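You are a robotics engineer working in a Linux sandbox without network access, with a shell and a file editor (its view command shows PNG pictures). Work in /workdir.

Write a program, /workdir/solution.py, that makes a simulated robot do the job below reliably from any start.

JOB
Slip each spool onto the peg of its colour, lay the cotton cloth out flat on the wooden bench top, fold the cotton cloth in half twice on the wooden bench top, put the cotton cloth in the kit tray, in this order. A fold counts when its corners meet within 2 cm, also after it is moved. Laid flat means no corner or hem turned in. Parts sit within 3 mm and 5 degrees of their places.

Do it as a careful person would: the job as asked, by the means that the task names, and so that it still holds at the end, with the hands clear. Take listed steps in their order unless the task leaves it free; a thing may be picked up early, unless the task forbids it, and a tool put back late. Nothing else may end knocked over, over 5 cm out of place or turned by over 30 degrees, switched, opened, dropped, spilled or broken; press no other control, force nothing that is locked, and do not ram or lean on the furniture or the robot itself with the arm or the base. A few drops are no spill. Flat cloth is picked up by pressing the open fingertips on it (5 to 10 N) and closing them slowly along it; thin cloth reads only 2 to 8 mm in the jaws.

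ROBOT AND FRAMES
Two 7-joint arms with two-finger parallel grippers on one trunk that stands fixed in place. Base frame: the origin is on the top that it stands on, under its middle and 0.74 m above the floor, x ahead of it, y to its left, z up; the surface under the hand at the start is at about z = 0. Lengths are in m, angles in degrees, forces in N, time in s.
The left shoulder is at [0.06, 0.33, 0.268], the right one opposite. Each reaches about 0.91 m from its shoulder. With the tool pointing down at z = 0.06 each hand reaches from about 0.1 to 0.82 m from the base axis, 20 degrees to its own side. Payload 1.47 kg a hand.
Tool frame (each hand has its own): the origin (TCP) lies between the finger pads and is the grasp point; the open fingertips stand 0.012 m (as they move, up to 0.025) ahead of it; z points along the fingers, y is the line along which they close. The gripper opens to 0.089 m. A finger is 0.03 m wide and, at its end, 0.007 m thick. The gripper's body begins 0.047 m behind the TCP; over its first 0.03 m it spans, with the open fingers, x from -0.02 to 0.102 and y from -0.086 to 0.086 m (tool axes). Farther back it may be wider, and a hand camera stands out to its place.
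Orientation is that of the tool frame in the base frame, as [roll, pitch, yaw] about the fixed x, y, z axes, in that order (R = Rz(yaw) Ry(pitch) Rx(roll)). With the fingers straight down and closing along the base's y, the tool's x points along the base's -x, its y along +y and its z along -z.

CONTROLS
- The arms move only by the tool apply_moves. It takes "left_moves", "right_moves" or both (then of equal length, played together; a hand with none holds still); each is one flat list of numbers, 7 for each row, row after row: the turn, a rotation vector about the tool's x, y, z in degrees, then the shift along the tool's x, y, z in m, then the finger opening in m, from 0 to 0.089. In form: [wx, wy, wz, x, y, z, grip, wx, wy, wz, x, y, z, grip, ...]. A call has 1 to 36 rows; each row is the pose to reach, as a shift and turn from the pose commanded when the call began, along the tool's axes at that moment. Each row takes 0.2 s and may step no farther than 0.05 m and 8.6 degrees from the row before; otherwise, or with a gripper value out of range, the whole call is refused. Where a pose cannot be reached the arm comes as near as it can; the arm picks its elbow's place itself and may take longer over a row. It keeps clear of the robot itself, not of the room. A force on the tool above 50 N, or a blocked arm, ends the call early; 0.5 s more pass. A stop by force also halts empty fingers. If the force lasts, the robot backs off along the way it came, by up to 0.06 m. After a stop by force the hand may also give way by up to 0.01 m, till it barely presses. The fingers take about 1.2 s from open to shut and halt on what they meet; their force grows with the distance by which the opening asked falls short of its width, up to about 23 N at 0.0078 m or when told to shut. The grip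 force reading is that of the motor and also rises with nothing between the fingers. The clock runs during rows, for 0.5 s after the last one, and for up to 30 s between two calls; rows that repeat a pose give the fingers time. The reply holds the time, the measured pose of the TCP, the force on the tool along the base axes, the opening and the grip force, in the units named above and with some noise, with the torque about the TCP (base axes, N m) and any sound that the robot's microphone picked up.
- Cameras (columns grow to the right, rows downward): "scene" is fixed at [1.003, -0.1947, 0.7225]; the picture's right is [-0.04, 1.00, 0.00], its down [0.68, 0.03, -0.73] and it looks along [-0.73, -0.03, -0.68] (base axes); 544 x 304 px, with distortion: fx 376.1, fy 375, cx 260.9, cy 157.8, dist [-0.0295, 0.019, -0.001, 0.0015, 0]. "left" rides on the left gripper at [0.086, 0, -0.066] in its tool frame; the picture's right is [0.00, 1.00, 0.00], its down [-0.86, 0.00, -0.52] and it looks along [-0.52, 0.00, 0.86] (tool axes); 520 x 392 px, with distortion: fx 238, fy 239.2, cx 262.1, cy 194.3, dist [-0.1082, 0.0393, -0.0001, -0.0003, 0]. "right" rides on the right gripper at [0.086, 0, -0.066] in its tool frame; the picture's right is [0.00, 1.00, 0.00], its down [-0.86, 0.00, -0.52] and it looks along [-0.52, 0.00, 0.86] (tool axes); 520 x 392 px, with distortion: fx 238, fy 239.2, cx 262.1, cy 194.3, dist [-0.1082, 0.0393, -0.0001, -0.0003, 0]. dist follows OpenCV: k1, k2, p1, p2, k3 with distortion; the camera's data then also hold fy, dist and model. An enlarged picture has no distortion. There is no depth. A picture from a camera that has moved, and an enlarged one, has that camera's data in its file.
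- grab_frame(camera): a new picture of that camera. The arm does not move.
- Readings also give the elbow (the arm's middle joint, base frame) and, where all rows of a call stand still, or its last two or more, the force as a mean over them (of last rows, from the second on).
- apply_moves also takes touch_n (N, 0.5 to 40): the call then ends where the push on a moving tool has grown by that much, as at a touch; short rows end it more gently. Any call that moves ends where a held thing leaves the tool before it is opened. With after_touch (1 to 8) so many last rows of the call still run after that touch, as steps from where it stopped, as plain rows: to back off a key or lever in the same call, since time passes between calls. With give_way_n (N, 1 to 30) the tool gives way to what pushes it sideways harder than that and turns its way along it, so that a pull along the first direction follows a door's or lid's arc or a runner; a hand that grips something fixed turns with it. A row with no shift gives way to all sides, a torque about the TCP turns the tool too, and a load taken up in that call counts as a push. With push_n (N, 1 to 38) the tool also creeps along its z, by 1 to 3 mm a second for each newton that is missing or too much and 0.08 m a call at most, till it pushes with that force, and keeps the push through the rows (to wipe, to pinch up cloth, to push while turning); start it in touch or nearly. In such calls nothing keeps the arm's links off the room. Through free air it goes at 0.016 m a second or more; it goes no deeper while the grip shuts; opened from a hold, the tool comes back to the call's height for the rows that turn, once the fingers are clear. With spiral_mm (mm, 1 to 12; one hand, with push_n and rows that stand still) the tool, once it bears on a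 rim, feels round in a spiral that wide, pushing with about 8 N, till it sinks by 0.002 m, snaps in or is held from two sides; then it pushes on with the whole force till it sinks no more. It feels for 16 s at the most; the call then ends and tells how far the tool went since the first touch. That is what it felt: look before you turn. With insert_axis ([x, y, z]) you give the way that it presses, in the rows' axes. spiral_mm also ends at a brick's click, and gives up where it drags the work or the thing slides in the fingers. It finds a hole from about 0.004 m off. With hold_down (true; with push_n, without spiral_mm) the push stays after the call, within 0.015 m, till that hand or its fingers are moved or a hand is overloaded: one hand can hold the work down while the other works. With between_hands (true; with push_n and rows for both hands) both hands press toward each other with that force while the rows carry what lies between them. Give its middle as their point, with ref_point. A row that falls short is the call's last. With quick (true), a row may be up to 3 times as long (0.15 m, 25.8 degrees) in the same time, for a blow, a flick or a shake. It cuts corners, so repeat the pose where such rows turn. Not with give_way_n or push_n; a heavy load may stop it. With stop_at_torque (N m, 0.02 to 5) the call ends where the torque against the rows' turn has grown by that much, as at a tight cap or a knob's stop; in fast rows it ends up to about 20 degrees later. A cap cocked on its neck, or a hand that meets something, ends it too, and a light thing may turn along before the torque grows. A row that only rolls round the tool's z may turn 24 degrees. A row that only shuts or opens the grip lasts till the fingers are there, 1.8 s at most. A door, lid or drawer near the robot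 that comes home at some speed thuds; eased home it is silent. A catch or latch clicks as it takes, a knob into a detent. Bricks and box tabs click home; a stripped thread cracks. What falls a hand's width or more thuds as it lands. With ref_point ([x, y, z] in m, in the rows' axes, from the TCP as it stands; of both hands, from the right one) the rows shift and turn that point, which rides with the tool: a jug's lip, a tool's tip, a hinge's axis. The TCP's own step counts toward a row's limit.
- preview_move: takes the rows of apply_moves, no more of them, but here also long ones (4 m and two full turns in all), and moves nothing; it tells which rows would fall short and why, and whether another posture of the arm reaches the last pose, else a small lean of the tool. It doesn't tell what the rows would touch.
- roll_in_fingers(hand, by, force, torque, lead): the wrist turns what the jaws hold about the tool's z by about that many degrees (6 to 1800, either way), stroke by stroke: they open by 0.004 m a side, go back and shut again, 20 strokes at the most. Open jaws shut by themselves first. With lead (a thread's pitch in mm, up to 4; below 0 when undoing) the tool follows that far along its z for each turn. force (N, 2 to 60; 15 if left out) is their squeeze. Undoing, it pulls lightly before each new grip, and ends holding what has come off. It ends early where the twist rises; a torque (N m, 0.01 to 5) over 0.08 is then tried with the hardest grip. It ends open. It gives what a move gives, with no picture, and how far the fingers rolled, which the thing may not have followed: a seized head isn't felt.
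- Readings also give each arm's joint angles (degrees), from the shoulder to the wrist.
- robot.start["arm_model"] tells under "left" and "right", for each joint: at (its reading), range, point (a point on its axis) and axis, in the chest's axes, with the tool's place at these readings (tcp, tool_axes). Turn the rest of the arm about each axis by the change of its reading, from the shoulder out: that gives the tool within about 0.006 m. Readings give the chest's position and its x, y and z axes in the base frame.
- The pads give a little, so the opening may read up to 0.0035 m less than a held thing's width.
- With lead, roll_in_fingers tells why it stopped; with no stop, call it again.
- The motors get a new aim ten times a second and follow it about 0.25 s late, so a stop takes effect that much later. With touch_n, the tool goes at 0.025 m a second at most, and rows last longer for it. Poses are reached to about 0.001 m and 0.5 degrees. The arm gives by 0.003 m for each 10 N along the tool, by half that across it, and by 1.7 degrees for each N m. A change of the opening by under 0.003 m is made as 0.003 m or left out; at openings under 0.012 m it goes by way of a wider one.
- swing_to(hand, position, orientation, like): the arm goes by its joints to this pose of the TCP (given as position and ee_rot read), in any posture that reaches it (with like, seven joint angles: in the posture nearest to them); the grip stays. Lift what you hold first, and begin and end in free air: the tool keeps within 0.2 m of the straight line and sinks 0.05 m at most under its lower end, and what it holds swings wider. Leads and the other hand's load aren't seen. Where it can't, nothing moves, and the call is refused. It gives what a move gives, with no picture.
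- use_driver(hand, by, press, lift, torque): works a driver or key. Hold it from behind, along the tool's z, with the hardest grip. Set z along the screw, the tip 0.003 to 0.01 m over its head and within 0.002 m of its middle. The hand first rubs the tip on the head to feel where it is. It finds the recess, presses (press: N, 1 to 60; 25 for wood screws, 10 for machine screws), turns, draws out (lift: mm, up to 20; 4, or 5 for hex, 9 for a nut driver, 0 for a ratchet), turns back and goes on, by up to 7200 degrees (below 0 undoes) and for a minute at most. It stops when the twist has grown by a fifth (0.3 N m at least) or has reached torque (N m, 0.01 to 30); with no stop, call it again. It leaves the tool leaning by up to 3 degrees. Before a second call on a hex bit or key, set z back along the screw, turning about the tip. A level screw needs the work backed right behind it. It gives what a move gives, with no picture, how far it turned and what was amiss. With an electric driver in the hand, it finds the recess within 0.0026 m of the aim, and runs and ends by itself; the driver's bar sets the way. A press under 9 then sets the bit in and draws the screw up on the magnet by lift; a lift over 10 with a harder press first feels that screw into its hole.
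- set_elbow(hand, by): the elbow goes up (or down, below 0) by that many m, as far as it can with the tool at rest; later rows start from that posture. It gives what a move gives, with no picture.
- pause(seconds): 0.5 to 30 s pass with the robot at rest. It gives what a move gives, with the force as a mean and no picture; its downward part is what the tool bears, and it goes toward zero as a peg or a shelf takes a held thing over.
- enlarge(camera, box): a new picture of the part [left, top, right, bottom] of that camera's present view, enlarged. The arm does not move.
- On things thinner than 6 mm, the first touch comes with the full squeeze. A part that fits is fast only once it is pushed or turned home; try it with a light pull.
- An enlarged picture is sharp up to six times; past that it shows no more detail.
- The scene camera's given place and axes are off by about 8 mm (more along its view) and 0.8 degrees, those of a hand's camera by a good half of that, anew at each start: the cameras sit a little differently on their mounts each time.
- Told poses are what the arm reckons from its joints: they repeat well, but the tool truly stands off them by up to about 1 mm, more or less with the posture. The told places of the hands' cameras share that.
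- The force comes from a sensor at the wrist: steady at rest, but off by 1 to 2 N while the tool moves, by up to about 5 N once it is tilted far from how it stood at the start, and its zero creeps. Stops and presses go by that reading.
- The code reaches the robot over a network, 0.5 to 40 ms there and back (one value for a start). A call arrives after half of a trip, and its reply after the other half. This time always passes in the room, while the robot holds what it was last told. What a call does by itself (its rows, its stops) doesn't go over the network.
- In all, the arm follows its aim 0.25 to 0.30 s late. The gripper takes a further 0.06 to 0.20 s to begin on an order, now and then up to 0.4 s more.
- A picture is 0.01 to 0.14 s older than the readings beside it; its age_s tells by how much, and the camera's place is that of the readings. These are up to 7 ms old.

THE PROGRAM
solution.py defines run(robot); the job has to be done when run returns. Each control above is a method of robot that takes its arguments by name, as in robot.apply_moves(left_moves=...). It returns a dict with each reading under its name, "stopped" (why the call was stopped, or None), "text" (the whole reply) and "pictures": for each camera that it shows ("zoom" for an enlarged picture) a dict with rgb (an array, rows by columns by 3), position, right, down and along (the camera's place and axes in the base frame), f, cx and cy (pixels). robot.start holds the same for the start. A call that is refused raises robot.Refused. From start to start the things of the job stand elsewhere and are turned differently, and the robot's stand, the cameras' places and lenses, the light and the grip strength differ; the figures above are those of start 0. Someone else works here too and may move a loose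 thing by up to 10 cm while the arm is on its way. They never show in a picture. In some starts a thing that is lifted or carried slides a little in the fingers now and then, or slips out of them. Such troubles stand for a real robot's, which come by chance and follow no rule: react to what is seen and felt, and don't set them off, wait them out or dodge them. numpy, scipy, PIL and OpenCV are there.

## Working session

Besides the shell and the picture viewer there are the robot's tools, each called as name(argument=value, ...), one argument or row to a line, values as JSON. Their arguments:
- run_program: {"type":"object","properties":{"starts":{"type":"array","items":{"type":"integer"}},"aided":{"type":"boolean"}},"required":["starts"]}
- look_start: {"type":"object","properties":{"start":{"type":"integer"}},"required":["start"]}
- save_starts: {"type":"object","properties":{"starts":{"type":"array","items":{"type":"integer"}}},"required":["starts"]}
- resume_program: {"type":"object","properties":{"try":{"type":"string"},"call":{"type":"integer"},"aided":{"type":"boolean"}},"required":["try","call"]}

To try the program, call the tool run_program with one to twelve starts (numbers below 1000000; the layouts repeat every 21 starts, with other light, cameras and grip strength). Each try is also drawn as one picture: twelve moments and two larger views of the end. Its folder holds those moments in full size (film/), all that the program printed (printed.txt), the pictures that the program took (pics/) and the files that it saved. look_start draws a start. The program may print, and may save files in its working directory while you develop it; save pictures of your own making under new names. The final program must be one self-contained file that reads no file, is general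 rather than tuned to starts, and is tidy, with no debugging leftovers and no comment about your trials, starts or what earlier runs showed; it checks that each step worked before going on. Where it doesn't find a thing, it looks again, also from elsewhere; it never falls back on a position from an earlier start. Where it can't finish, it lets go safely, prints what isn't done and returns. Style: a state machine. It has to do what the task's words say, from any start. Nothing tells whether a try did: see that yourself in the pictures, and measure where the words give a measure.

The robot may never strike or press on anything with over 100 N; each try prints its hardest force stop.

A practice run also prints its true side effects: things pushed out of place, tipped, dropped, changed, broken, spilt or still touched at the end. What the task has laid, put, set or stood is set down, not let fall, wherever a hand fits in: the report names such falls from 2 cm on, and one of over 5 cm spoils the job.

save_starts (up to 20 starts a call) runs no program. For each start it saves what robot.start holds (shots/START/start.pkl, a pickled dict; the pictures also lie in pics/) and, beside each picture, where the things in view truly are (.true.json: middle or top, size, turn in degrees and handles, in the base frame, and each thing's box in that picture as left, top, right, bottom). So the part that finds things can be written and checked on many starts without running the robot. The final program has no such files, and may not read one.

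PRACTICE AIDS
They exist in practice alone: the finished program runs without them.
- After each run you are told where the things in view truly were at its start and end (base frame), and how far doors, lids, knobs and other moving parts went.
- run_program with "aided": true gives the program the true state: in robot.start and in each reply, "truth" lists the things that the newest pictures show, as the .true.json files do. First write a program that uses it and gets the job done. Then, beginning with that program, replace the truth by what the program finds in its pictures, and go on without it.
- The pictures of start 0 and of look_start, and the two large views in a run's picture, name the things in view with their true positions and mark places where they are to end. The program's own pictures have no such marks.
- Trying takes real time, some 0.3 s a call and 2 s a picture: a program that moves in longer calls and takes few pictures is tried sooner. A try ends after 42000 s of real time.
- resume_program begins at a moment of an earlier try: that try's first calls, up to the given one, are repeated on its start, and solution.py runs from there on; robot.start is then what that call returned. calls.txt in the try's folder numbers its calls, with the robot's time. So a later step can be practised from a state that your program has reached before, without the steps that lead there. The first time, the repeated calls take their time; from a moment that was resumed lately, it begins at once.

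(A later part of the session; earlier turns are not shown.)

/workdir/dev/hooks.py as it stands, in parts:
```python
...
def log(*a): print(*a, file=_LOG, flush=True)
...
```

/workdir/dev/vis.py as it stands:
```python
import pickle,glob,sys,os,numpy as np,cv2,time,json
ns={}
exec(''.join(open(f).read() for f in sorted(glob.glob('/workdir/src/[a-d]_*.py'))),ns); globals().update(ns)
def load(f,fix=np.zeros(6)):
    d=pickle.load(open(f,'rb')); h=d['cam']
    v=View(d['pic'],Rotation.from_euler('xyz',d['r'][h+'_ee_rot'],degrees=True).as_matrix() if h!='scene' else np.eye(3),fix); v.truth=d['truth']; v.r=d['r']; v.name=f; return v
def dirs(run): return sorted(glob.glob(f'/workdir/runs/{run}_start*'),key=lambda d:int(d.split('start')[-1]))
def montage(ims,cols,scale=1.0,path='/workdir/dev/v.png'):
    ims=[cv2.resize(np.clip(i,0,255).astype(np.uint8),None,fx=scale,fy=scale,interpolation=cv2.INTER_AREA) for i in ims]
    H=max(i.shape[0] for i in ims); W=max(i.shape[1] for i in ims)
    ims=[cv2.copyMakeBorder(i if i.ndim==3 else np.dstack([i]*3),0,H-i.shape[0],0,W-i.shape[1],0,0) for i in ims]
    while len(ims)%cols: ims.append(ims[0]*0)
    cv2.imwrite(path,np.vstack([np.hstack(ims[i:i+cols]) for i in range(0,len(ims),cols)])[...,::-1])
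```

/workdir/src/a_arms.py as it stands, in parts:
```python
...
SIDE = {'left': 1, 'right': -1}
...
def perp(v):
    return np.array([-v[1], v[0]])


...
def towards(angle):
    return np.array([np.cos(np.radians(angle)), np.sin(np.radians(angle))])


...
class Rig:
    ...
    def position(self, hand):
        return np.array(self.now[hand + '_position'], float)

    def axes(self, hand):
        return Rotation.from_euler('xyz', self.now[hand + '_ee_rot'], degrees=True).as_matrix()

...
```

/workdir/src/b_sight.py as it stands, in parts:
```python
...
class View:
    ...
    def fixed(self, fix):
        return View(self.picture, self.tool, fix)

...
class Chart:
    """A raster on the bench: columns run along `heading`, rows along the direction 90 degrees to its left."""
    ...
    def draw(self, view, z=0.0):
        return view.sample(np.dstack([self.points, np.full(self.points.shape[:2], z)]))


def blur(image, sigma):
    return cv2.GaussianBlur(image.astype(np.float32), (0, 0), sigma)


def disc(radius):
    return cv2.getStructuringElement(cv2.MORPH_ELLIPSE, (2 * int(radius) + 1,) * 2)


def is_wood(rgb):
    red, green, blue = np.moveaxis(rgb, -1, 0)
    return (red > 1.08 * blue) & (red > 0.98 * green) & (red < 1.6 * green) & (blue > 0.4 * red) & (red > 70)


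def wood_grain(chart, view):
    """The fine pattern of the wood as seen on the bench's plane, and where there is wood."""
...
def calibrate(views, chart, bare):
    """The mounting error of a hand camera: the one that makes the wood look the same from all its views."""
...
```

```bash
cd /workdir && cat > dev/t1.py <<'E'
from vis import *
ims=[]
for s in range(0,21):
    st=pickle.load(open(f'/workdir/shots/{s}/start.pkl','rb'))
    ims.append(st['pictures']['scene']['rgb'])
montage(ims[:20],4,0.85)
print(st.keys(), st['pictures']['scene'].keys())
E
cd dev && python3 t1.py; ls ../runs/008_start1 ../runs/010_start41 ../runs/023_start41 | head -90
```

```text
dict_keys(['stopped', 'text', 'time_s', 'left_position', 'left_ee_rot', 'left_force', 'left_ft_torque', 'left_width', 'left_gripper_force', 'left_joint angles', 'left_elbow', 'right_position', 'right_ee_rot', 'right_force', 'right_ft_torque', 'right_width', 'right_gripper_force', 'right_joint angles', 'right_elbow', 'chest position', 'chest axes', 'pictures', 'arm_model']) dict_keys(['position', 'right', 'down', 'along', 'f', 'cx', 'cy', 'fy', 'dist', 'model', 'age_s', 'rgb'])
../runs/008_start1:
calls.txt
film
film.png
k003_tray_left.pkl
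k004_tray_zleft.pkl
k006_heap_right.pkl
k007_heap_zright.pkl
k016_hang_scene.pkl
k018_down_left.pkl
k021_lay1_right.pkl
k022_lay1_zright.pkl
log.txt
pics
printed.txt
solution.py

../runs/010_start41:
calls.txt
film
film.png
k004_survey_lleft.pkl
k005_survey_rright.pkl
k007_survey_lleft.pkl
k008_survey_rright.pkl
k010_survey_lleft.pkl
k011_survey_rright.pkl
k023_laid_zright.pkl
log.txt
pics
printed.txt
solution.py

../runs/023_start41:
calls.txt
film
film.png
k048_al_zleft.pkl
k049_ar_zright.pkl
k053_dr_zright.pkl
k055_ur_zright.pkl
k059_fold2_zleft.pkl
k061_gl_zleft.pkl
k064_hl_zleft.pkl
k070_fold3_zleft.pkl
log.txt
pics
printed.txt
solution.py
```

View /workdir/dev/v.png

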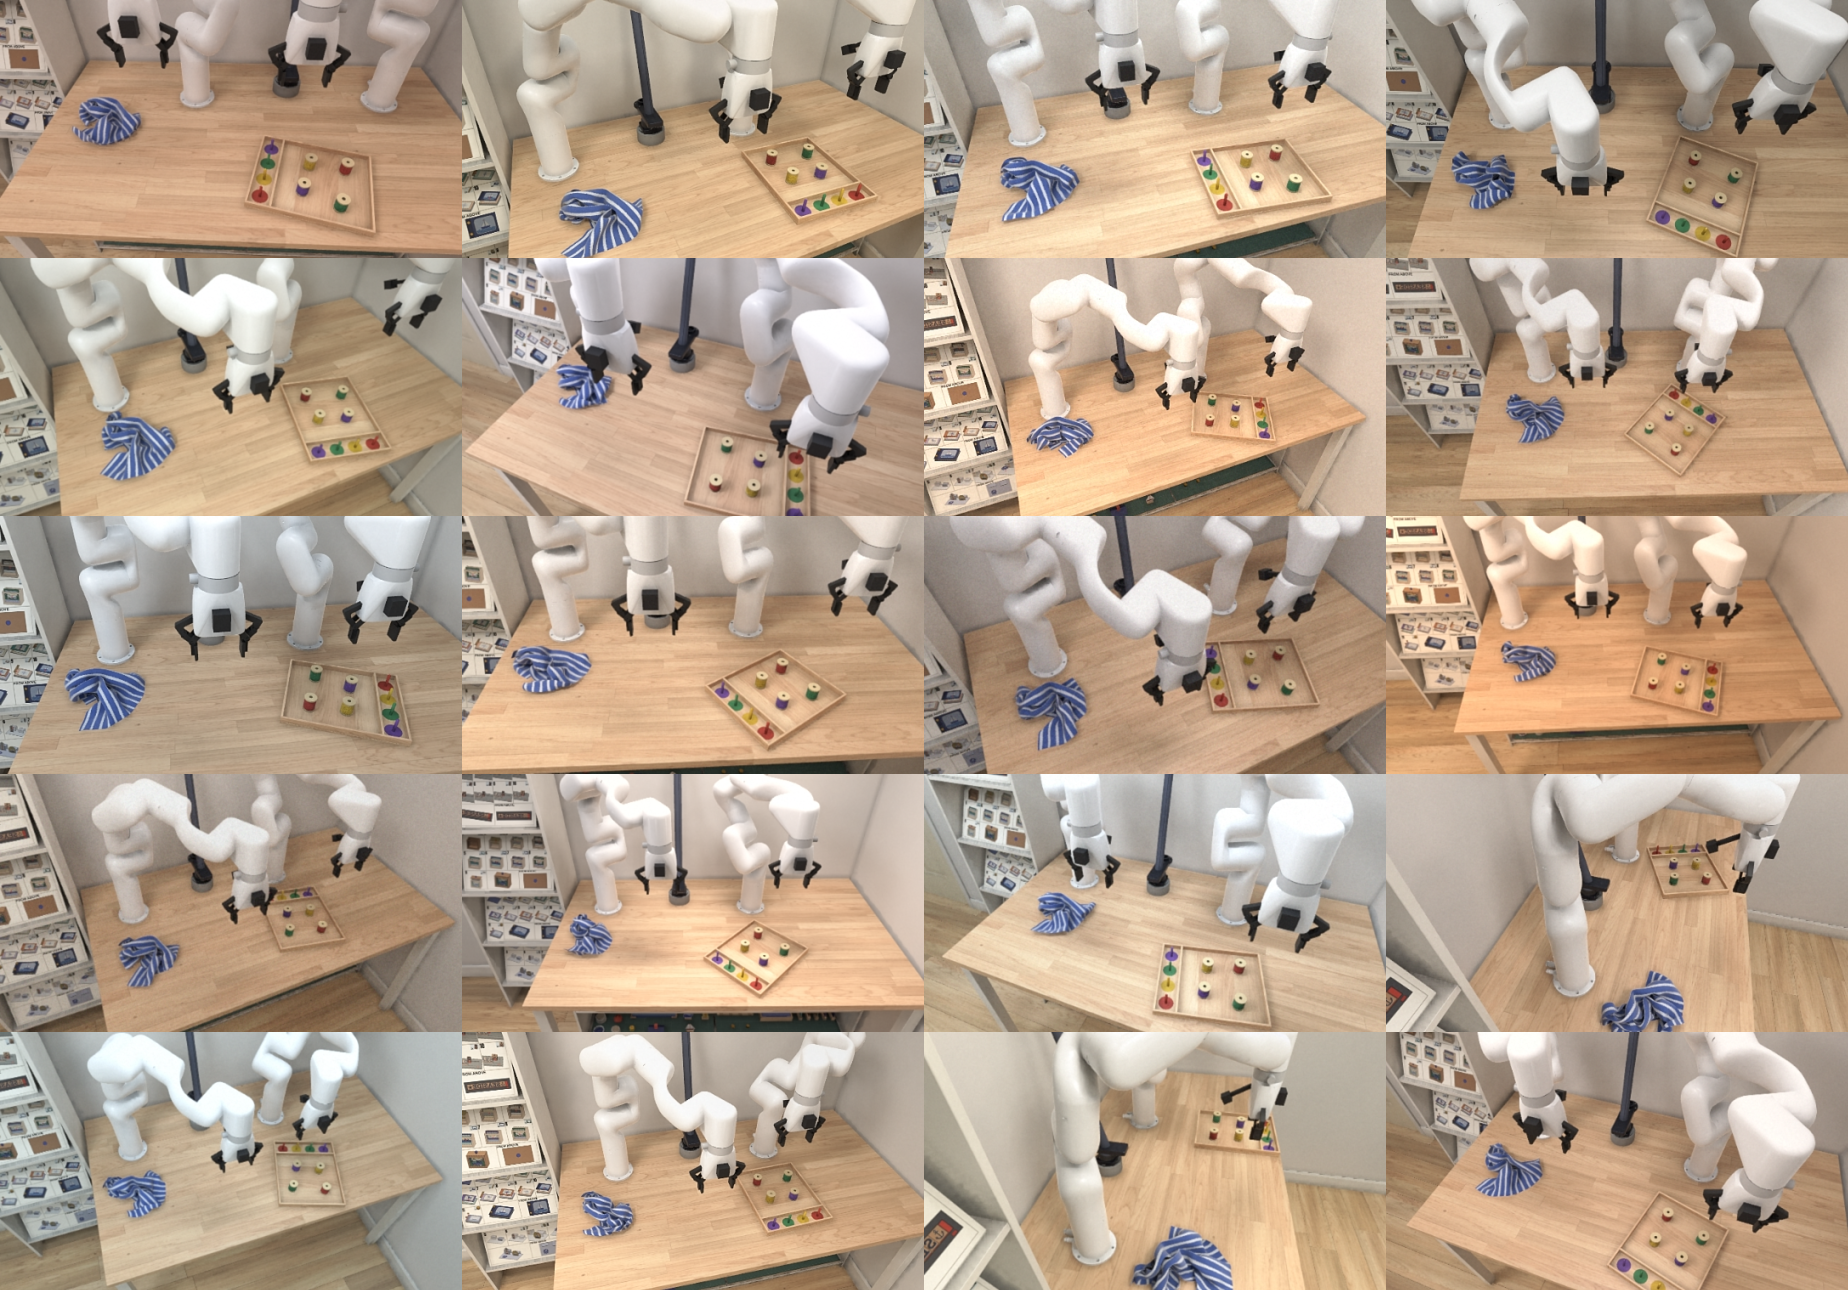

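```bash
cd /workdir && cat > dev/t1.py <<'E'
from vis import *
ims=[]
for d in dirs('008'):
    for t in ('tray_left','tray_zleft','heap_right'):
        f=glob.glob(f'{d}/k*_{t}.pkl')
        if f: v=load(f[0]); ims.append(v.rgb)
        else: ims.append(np.zeros((392,520,3)))
    print(d,v.position.round(2),v.axes[:,2].round(2))
montage(ims,6,0.6)
print(v.truth)
E
cd dev && python3 t1.py
```

```text
Traceback (most recent call last):
  File "/workdir/dev/t1.py", line 6, in <module>
    if f: v=load(f[0]); ims.append(v.rgb)
            ~~~~^^^^^^
  File "/workdir/dev/vis.py", line 5, in load
    d=pickle.load(open(f,'rb')); h=d['cam']
                                   ~^^^^^^^
KeyError: 'cam'
```

View /workdir/dev/v.png

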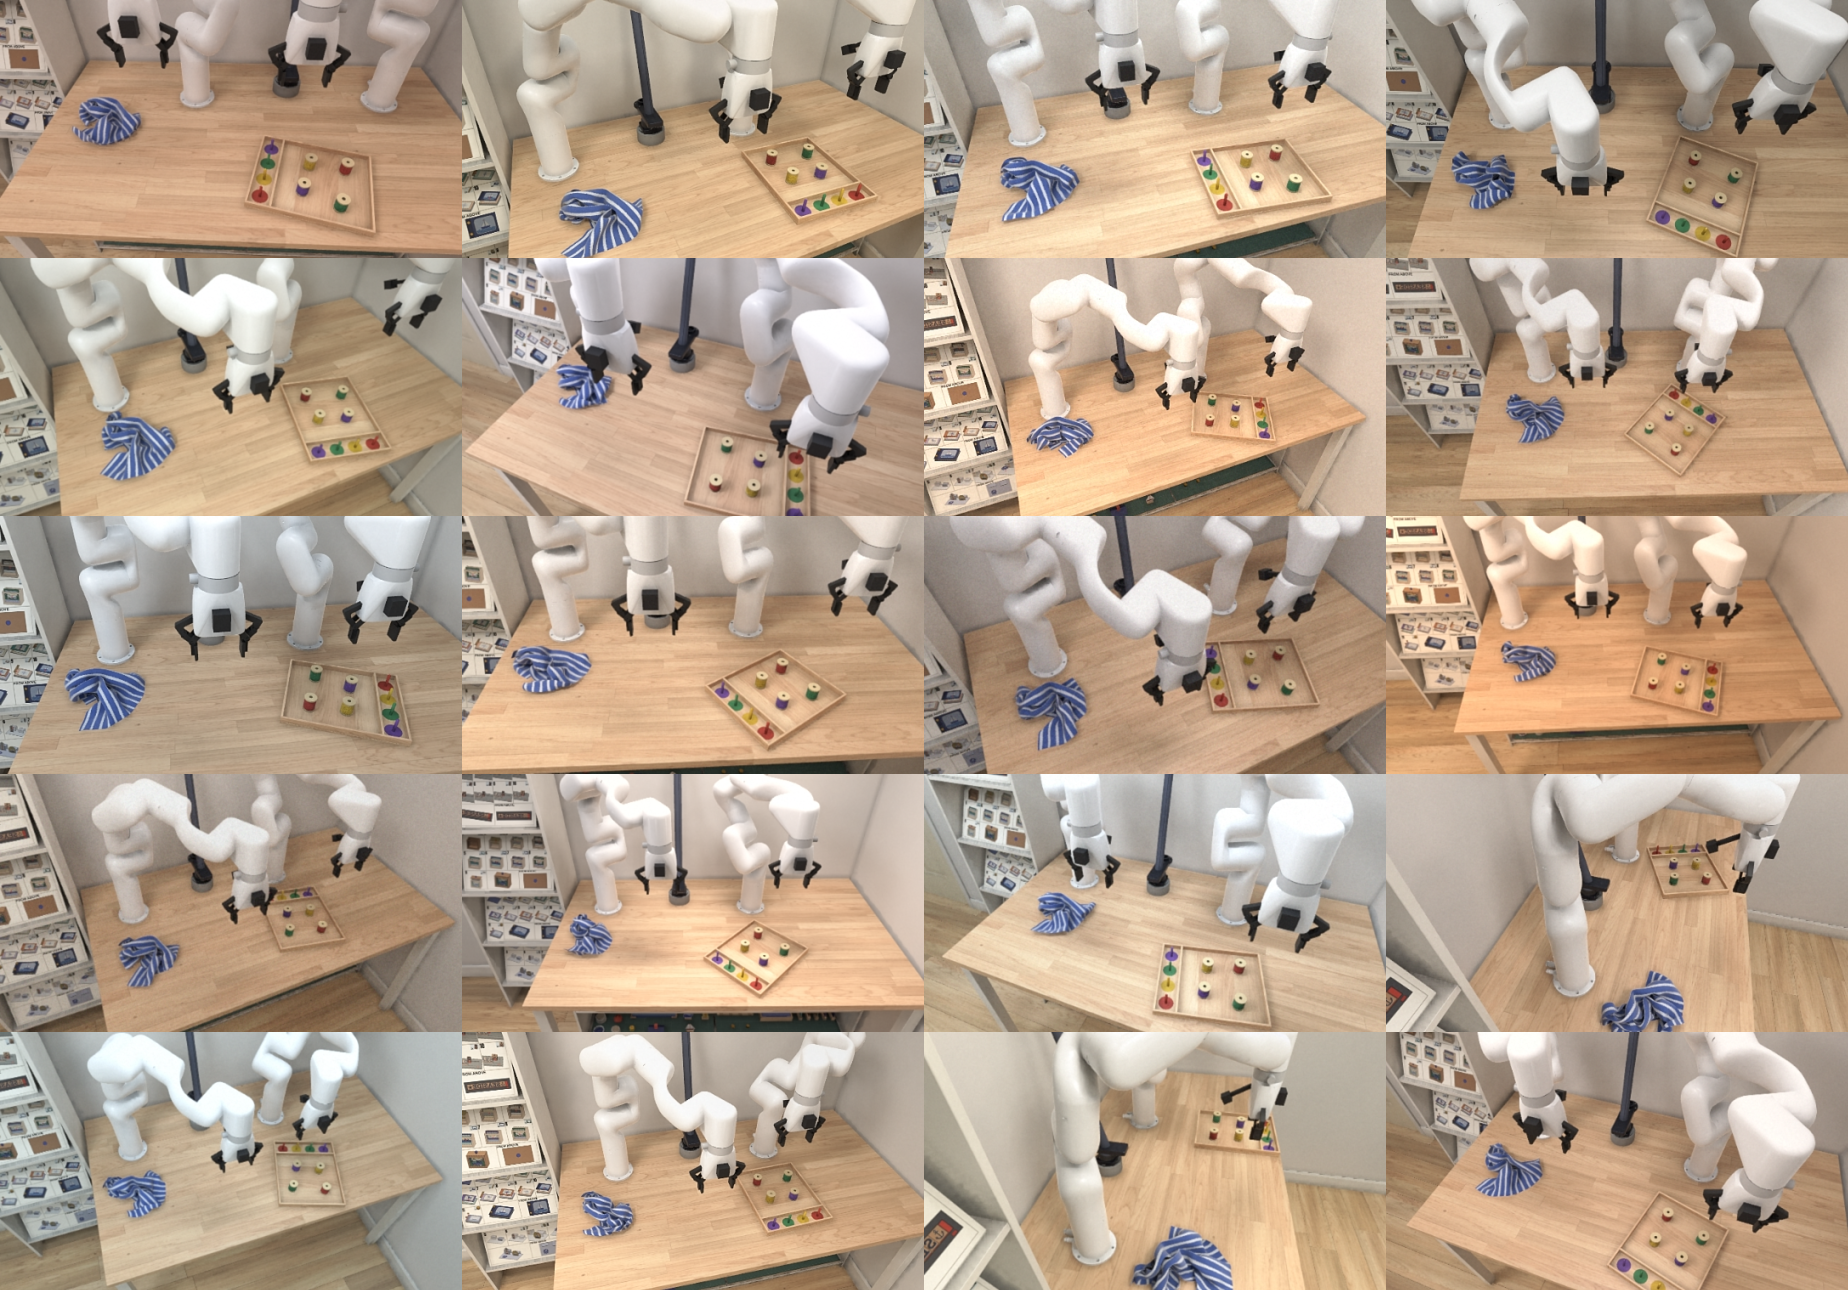

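```bash
cd /workdir && sed -i "s/h=d\['cam'\]/h=d.get('cam') or ('left' if 'left' in f[-10:] else 'right' if 'right' in f[-10:] else 'scene')/" dev/vis.py && cd dev && python3 t1.py | cut -c1-1500
```

```text
/workdir/runs/008_start1 [ 0.43 -0.33  0.51] [-0.26  0.   -0.97]
/workdir/runs/008_start2 [ 0.44 -0.33  0.51] [-0.26 -0.   -0.96]
/workdir/runs/008_start3 [ 0.44 -0.33  0.51] [-0.25  0.   -0.97]
/workdir/runs/008_start4 [ 0.43 -0.33  0.51] [-0.26 -0.   -0.97]
/workdir/runs/008_start5 [ 0.44 -0.33  0.51] [-0.26  0.   -0.97]
/workdir/runs/008_start8 [ 0.44 -0.33  0.51] [-0.27  0.01 -0.96]
/workdir/runs/008_start9 [ 0.44 -0.33  0.51] [-0.27 -0.   -0.96]
/workdir/runs/008_start11 [ 0.44 -0.33  0.51] [-0.26 -0.   -0.96]
/workdir/runs/008_start12 [ 0.43 -0.33  0.51] [-0.26  0.   -0.96]
/workdir/runs/008_start14 [ 0.43 -0.33  0.51] [-0.26  0.   -0.97]
/workdir/runs/008_start18 [ 0.43 -0.33  0.51] [-0.26 -0.   -0.96]
/workdir/runs/008_start20 [ 0.44 -0.33  0.51] [-0.26  0.   -0.96]
[{'name': 'twine spool', 'centre': [0.507, 0.232, 0.027], 'size': [0.034, 0.034, 0.042], 'yaw': 170.0, 'tilt': 0, 'foot_top_z': [0.006, 0.048]}, {'name': 'twine spool', 'centre': [0.514, 0.332, 0.027], 'size': [0.034, 0.034, 0.042], 'yaw': 170.0, 'tilt': 0, 'foot_top_z': [0.006, 0.048]}, {'name': 'twine spool', 'centre': [0.38, 0.264, 0.027], 'size': [0.034, 0.034, 0.042], 'yaw': 170.0, 'tilt': 0, 'foot_top_z': [0.006, 0.048]}, {'name': 'twine spool', 'centre': [0.422, 0.358, 0.027], 'size': [0.034, 0.034, 0.042], 'yaw': 170.0, 'tilt': 0, 'foot_top_z': [0.006, 0.048]}, {'name': 'cotton cloth', 'centre': [0.284, -0.3, 0.026], 'corners': [[0.403, -0.237, 0.005], [0.233, -0.181, 0.001], [0.187, -0.368, 0.001], [0.389, -0.386, 0.002]], 'top_z': 0.084, 'own_corners': [[0.187, -0.368, 0.001], [0.284,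 -0.344, 0.02], [0.389, -0.386, 0.002], [0.233, -0.181, 0.001]], 'lies_open': 0.28}, {'name': 'wooden bench top', 'top': [0.218, 0.18, 0.0], 'size': [1.4, 0.805], 'yaw': 90.0}, {'name': 'kit tray', 'top': [0.458, 0.3, 0.006], 'size': [0.25, 0.247], 'yaw': -10.0}, {'name': 'kit tray', 'centre': [0.463, 0.331, 0.025], 'size': [0.262, 0.322, 0.05], 'yaw': -10.0, 'tilt': 0, 'foot_top_z': [0.0, 0.05]}]
```

View /workdir/dev/v.png

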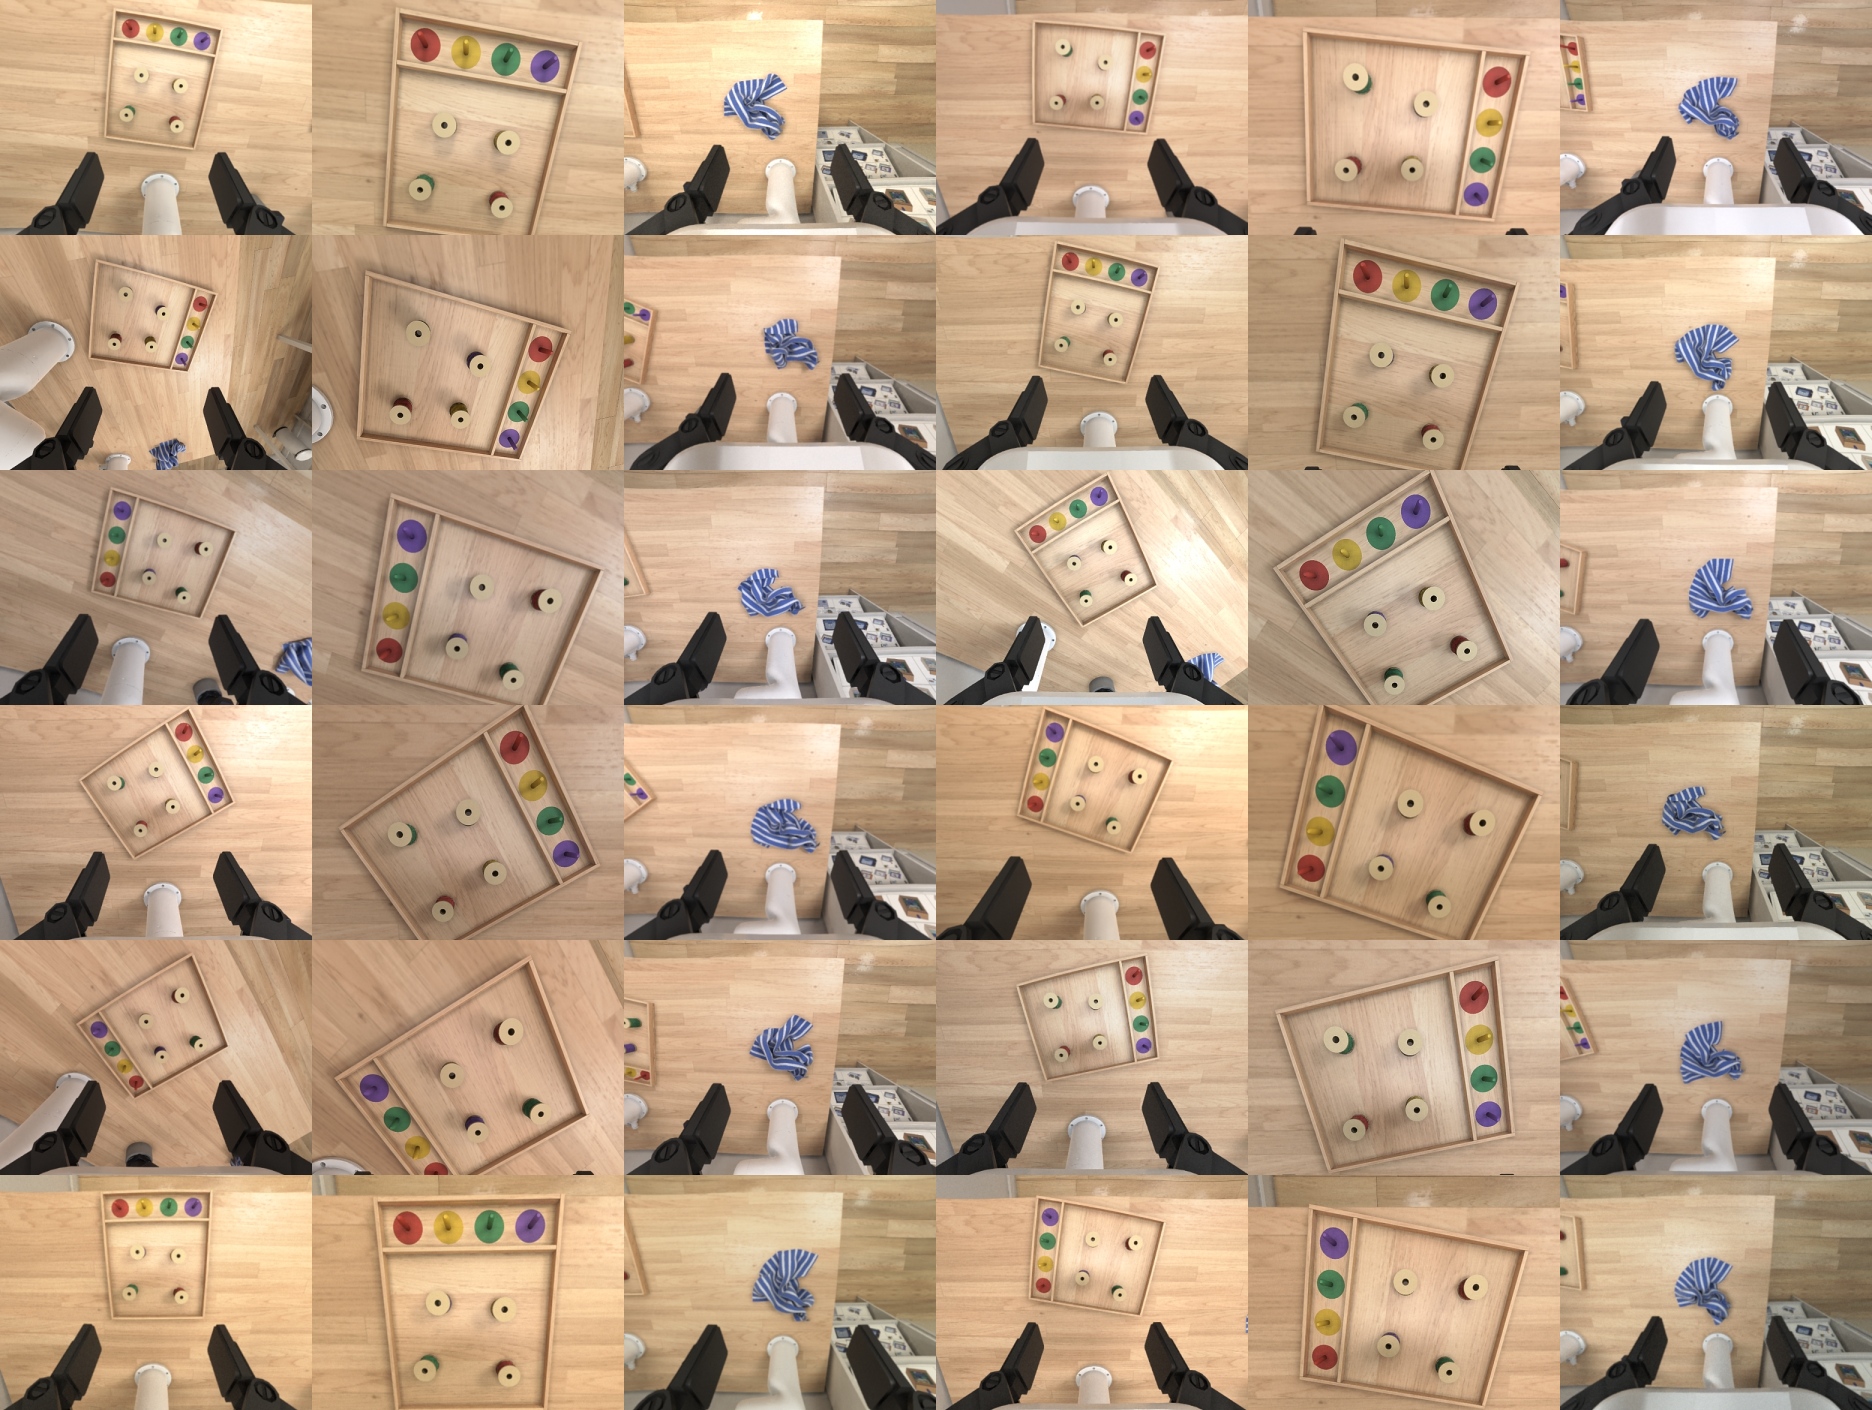

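```bash
cd /workdir && cat > dev/t1.py <<'E'
from vis import *
np.set_printoptions(precision=2,suppress=True,linewidth=200)
def ch(c): c=np.array(c,float)+4; return np.array([np.log(c[0]/c[1]),np.log(c[2]/c[1]),np.log(c[1])])
for d in dirs('008'):
  for t in ('tray_left','tray_zleft'):
    v=load(glob.glob(f'{d}/k*_{t}.pkl')[0]); T=[x for x in v.truth if x['name']=='kit tray' and 'centre' in x][0]
    w=np.median(v.rgb[is_wood(v.rgb.astype(float))],0); c=np.array(T['centre'][:2]); u=towards(T['yaw']); out=[w]
    for a in (.09,.03,-.03,-.09):
        rgb,_=Chart(c+.1275*perp(u)+a*u,0.009,0.001).draw(v,0.008); out.append(ch(np.median(rgb.reshape(-1,3),0))-ch(w))
    s=[x for x in v.truth if 'spool' in x['name']][0]
    rgb,_=Chart(s['centre'],0.009,0.001).draw(v,0.048); out.append(ch(np.median(rgb.reshape(-1,3),0))-ch(w))
    print(d[-2:],*out)
print()
for d in dirs('008'):
    v=load(glob.glob(f'{d}/k*_heap_zright.pkl')[0]); x=v.rgb.astype(float); w=np.median(x[is_wood(x)],0); b=x[...,2]>1.3*x[...,0]
    wh=(cv2.morphologyEx(b.astype(np.uint8),cv2.MORPH_CLOSE,disc(5))>0)&~cv2.dilate(b.astype(np.uint8),disc(1)).astype(bool)
    print(d[-2:],w,ch(np.median(x[b],0))-ch(w),ch(np.median(x[wh],0))-ch(w))
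E
cd dev && python3 t1.py
```

```text
t1 [221. 186. 148.] [ 0.09  0.72 -0.68] [-0.6  -0.11 -0.31] [ 0.   -0.59 -0.05] [ 0.61  0.08 -0.86] [-0.08 -0.02  0.13]
t1 [208. 175. 139.] [ 0.09  0.72 -0.77] [-0.62 -0.11 -0.38] [ 0.   -0.6  -0.11] [ 0.63  0.09 -0.94] [-0.07 -0.02  0.09]
t2 [213. 176. 147.] [ 0.13  0.72 -0.77] [-0.63 -0.14 -0.31] [ 0.01 -0.55 -0.02] [ 0.56  0.09 -0.73] [-0.06 -0.03  0.04]
t2 [217. 179. 148.] [ 0.11  0.7  -0.82] [-0.63 -0.14 -0.36] [ 0.01 -0.57 -0.06] [ 0.57  0.1  -0.78] [-0.07 -0.03  0.01]
t3 [194. 162. 131.] [ 0.1   0.67 -0.55] [-0.56 -0.11 -0.21] [ 0.02 -0.55  0.01] [ 0.57  0.09 -0.74] [-0.05 -0.03  0.12]
t3 [191. 157. 126.] [ 0.08  0.69 -0.6 ] [-0.6  -0.11 -0.25] [ 0.   -0.57 -0.03] [ 0.57  0.09 -0.83] [-0.07 -0.03  0.07]
t4 [207. 175. 141.] [ 0.09  0.69 -0.76] [-0.6  -0.12 -0.36] [ 0.01 -0.6  -0.1 ] [ 0.64  0.07 -0.95] [-0.07 -0.02  0.09]
t4 [187. 157. 126.] [ 0.06  0.7  -0.75] [-0.62 -0.11 -0.4 ] [ 0.01 -0.62 -0.14] [ 0.64  0.07 -0.99] [-0.07 -0.02  0.07]
t5 [180. 153. 131.] [ 0.1   0.73 -0.77] [-0.63 -0.13 -0.42] [ 0.02 -0.65 -0.23] [ 0.66  0.07 -1.12] [-0.08 -0.01  0.21]
t5 [180. 153. 132.] [ 0.1   0.73 -0.79] [-0.64 -0.13 -0.45] [ 0.03 -0.67 -0.28] [ 0.68  0.08 -1.19] [-0.07 -0.02  0.19]
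t8 [226. 199. 171.] [ 0.1   0.72 -0.76] [-0.63 -0.13 -0.33] [ 0.01 -0.62 -0.1 ] [ 0.65  0.07 -0.93] [-0.09 -0.02  0.2 ]
t8 [190. 168. 145.] [ 0.11  0.73 -0.78] [-0.65 -0.14 -0.36] [ 0.02 -0.65 -0.13] [ 0.65  0.06 -0.97] [-0.06 -0.02  0.17]
t9 [207. 171. 142.] [ 0.09  0.69 -0.66] [-0.58 -0.1  -0.25] [ 0.01 -0.56 -0.06] [ 0.56  0.1  -0.81] [-0.06 -0.03  0.01]
t9 [171. 140. 116.] [ 0.08  0.71 -0.74] [-0.62 -0.1  -0.34] [ 0.01 -0.56 -0.13] [ 0.58  0.09 -0.94] [-0.07 -0.05 -0.03]
11 [209. 169. 130.] [ 0.11  0.75 -0.69] [-0.64 -0.13 -0.34] [ 0.01 -0.64 -0.13] [ 0.65  0.08 -1.03] [-0.08 -0.    0.27]
11 [190. 154. 118.] [ 0.12  0.76 -0.77] [-0.64 -0.12 -0.42] [ 0.02 -0.67 -0.19] [ 0.66  0.08 -1.06] [-0.07 -0.    0.16]
12 [194. 157. 128.] [ 0.16  0.76 -0.92] [-0.64 -0.19 -0.54] [ 0.05 -0.75 -0.35] [ 0.69  0.05 -1.13] [-0.08 -0.03  0.2 ]
12 [197. 159. 129.] [ 0.14  0.75 -0.97] [-0.64 -0.16 -0.62] [ 0.05 -0.76 -0.37] [ 0.93 -0.06 -2.26] [-0.07 -0.03  0.16]
14 [199. 170. 144.] [ 0.12  0.72 -0.79] [-0.61 -0.11 -0.31] [-0.   -0.55  0.01] [ 0.53  0.11 -0.73] [-0.06 -0.04 -0.02]
14 [196. 168. 142.] [ 0.13  0.75 -0.88] [-0.6  -0.12 -0.38] [-0.   -0.54 -0.11] [ 0.54  0.11 -0.8 ] [-0.06 -0.05 -0.09]
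18 [223. 181. 136.] [ 0.11  0.7  -0.71] [-0.6  -0.12 -0.31] [ 0.02 -0.62 -0.08] [ 0.66  0.08 -0.93] [-0.08 -0.02  0.13]
18 [216. 175. 131.] [ 0.1   0.7  -0.78] [-0.6  -0.12 -0.39] [ 0.02 -0.64 -0.15] [ 0.64  0.05 -0.97] [-0.07 -0.03  0.09]
20 [220. 179. 142.] [ 0.11  0.72 -0.73] [-0.61 -0.13 -0.35] [ 0.   -0.61 -0.1 ] [ 0.65  0.08 -1.02] [-0.1  -0.    0.24]
20 [203. 166. 131.] [ 0.12  0.75 -0.79] [-0.63 -0.14 -0.38] [ 0.01 -0.62 -0.15] [ 0.65  0.07 -1.06] [-0.08 -0.02  0.21]

t1 [224. 187. 146.] [-0.35  0.63 -0.62] [-0.19  0.27  0.11]
t2 [225. 189. 160.] [-0.35  0.62 -0.67] [-0.19  0.26  0.07]
t3 [201. 165. 135.] [-0.34  0.59 -0.68] [-0.19  0.27 -0.07]
t4 [204. 174. 142.] [-0.36  0.64 -0.65] [-0.19  0.26  0.1 ]
t5 [195. 165. 142.] [-0.36  0.62 -0.65] [-0.19  0.25  0.09]
t8 [206. 177. 151.] [-0.35  0.65 -0.66] [-0.18  0.25  0.09]
t9 [208. 172. 144.] [-0.36  0.62 -0.67] [-0.2   0.26  0.02]
11 [179. 154. 121.] [-0.33  0.63 -0.66] [-0.18  0.28  0.06]
12 [202. 167. 136.] [-0.35  0.62 -0.68] [-0.19  0.27  0.03]
14 [177. 150. 126.] [-0.36  0.63 -0.69] [-0.19  0.26  0.03]
18 [237. 199. 155.] [-0.34  0.62 -0.66] [-0.2   0.28 -0.01]
20 [193. 166. 136.] [-0.35  0.62 -0.66] [-0.19  0.27  0.04]
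```

```bash
cd /workdir && cat > dev/t1.py <<'E'
from vis import *
ims=[]
for d in dirs('010')[:6]:
    h='right'
    V=[load(f) for f in sorted(glob.glob(f'{d}/k*survey_?{h}.pkl'))]
    ch=Chart([0.35,0.25*SIDE[h]],[0.32,0.45],0.002); bare=np.linalg.norm(ch.points-[0.463,0.331],axis=-1)>0.21
    fix,n=calibrate(V,ch,bare); V=[v.fixed(fix) for v in V]
    ch=Chart([0.45,-0.35],[0.35,0.45],0.002)
    G=[wood_grain(ch,v) for v in V]
    for v in V: rgb,ins=ch.draw(v); ims.append(rgb*ins[...,None])
    num=0;den=0
    for i,j in ((0,1),(0,2),(1,2)):
        m=G[i][1]&G[j][1]; num=num+G[i][0]*G[j][0]*m; den=den+(G[i][0]**2+G[j][0]**2)/2*m
    ims.append(128+127*blur(num,3)/(blur(den,3)+1e-7))
    print([v.position.round(2) for v in V])
montage(ims,8,0.65)
E
cd dev && python3 t1.py
```

```text
[array([ 0.49, -0.3 ,  0.5 ]), array([ 0.42, -0.3 ,  0.4 ]), array([ 0.47, -0.3 ,  0.4 ])]
[array([ 0.49, -0.3 ,  0.49]), array([ 0.42, -0.3 ,  0.39]), array([ 0.47, -0.3 ,  0.39])]
[array([ 0.49, -0.3 ,  0.48]), array([ 0.42, -0.31,  0.39]), array([ 0.47, -0.29,  0.38])]
[array([ 0.49, -0.31,  0.49]), array([ 0.42, -0.31,  0.39]), array([ 0.48, -0.3 ,  0.38])]
[array([ 0.49, -0.3 ,  0.49]), array([ 0.42, -0.3 ,  0.39]), array([ 0.47, -0.3 ,  0.39])]
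[array([ 0.48, -0.3 ,  0.48]), array([ 0.42, -0.29,  0.38]), array([ 0.47, -0.3 ,  0.38])]
```

View /workdir/dev/v.png

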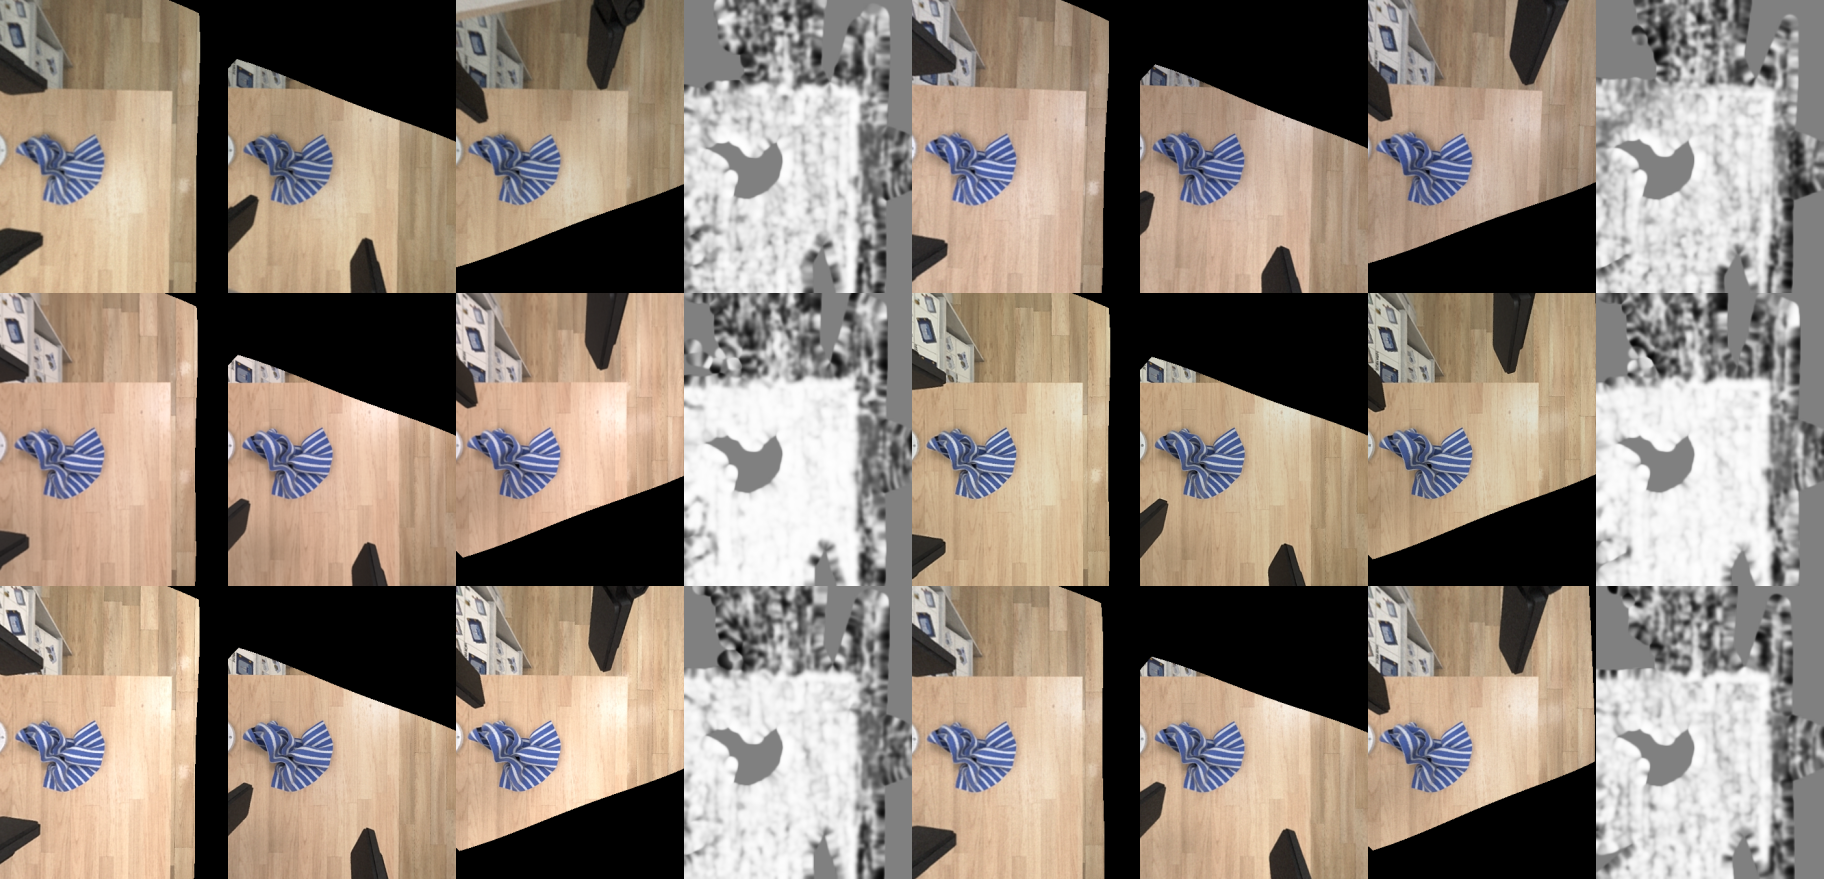

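```bash
cd /workdir && cat > dev/world.py <<'E'
import json,numpy as np,glob
def world(s):
    s%=21; T=[]
    for f in glob.glob(f'/workdir/shots/{s}/pics/*.true.json')+glob.glob(f'/workdir/shots/{s+21}/pics/*.true.json'): T+=json.load(open(f))['things']
    t=[x for x in T if x['name']=='kit tray' and 'centre' in x][0]; b=[x for x in T if 'bench' in x['name']][0]; c=[x for x in T if 'cloth' in x['name']]
    sp=[]
    for x in T:
        if 'spool' in x['name'] and x['centre'][:2] not in sp: sp.append(x['centre'][:2])
    return dict(tray=np.array(t['centre'][:2]),yaw=t['yaw'],front=b['top'][0]+.4025,right=b['top'][1]-.7,cloth=c[0] if c else None,spools=sp)
E
cat > dev/t1.py <<'E'
from vis import *
from world import world
ims=[]
for s in range(21):
    w=world(s); im=np.full((200,400,3),255,np.uint8); P=lambda p:(int((0.7-p[1])*250),int((0.7-p[0])*250))
    cv2.rectangle(im,P([w['front'],w['right']]),P([-0.185,w['right']+1.4]),(230,210,180),-1)
    for y in (.33,-.33):
        cv2.circle(im,P([.06,y]),16,(90,90,90),-1); cv2.circle(im,P([.06,y]),54,(150,150,150),1); cv2.circle(im,P([.06,y]),175,(150,150,150),1)
    u=towards(w['yaw']); v=perp(u); cv2.polylines(im,[np.array([P(w['tray']+a*.131*u+b*.161*v) for a,b in((1,1),(1,-1),(-1,-1),(-1,1))])],True,(120,60,0),1)
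    for a in (.09,.03,-.03,-.09): cv2.circle(im,P(w['tray']+.1275*v+a*u),4,(200,0,0),-1)
    if w['cloth']:
        for k,c in enumerate(w['cloth']['own_corners']): cv2.circle(im,P(c),2,(0,0,255),-1); cv2.putText(im,str(k),P(c),0,0.4,(0,0,200) if c[2]<0.004 else (0,150,0),1)
    cv2.putText(im,str(s),(3,15),0,0.6,(0,0,0),1); ims.append(im)
montage(ims,4,1)
E
cd dev && python3 t1.py
```

```text
Traceback (most recent call last):
  File "/workdir/dev/t1.py", line 5, in <module>
    w=world(s); im=np.full((200,400,3),255,np.uint8); P=lambda p:(int((0.7-p[1])*250),int((0.7-p[0])*250))
  File "/workdir/dev/world.py", line 5, in world
    t=[x for x in T if x['name']=='kit tray' and 'centre' in x][0]; b=[x for x in T if 'bench' in x['name']][0]; c=[x for x in T if 'cloth' in x['name']]
                                                                      ~~~~~~~~~~~~~~~~~~~~~~~~~~~~~~~~~~~~~~^^^
IndexError: list index out of range
```

View /workdir/dev/v.png

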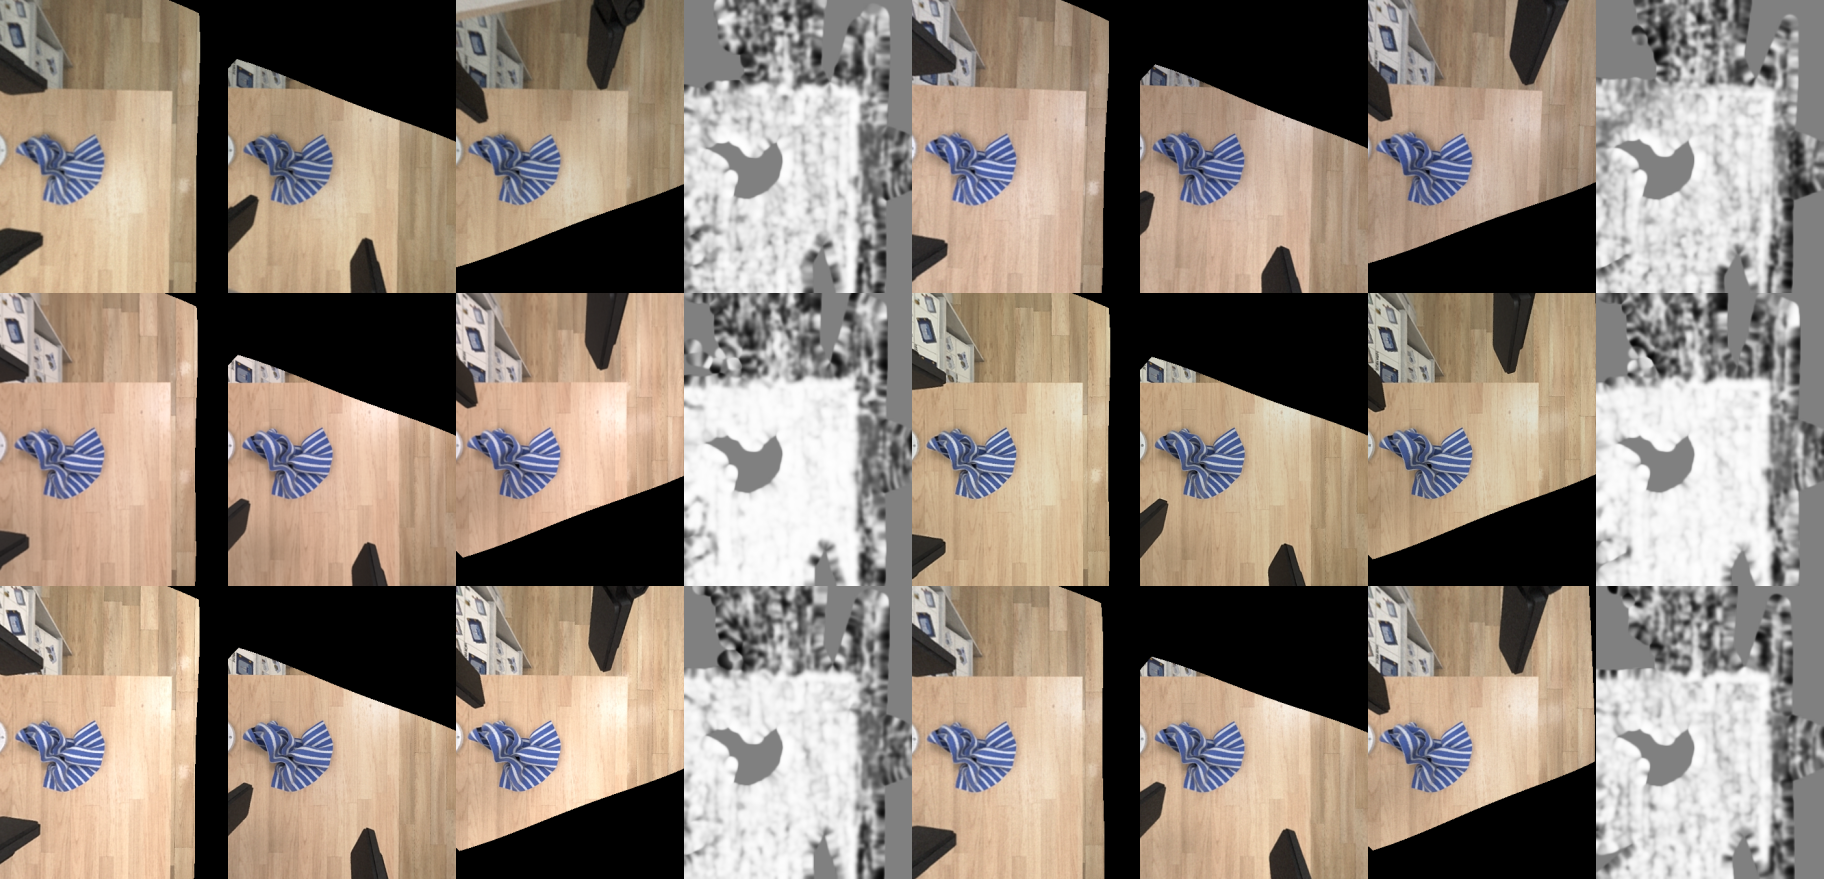

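```bash
cd /workdir/dev && sed -i "s/b=\[x for x in T if 'bench' in x\['name'\]\]\[0\]/b=([x for x in T if 'bench' in x['name']]+[dict(top=[.218,.2])])[0]/" world.py && python3 t1.py && echo ok
```

```text
ok
```

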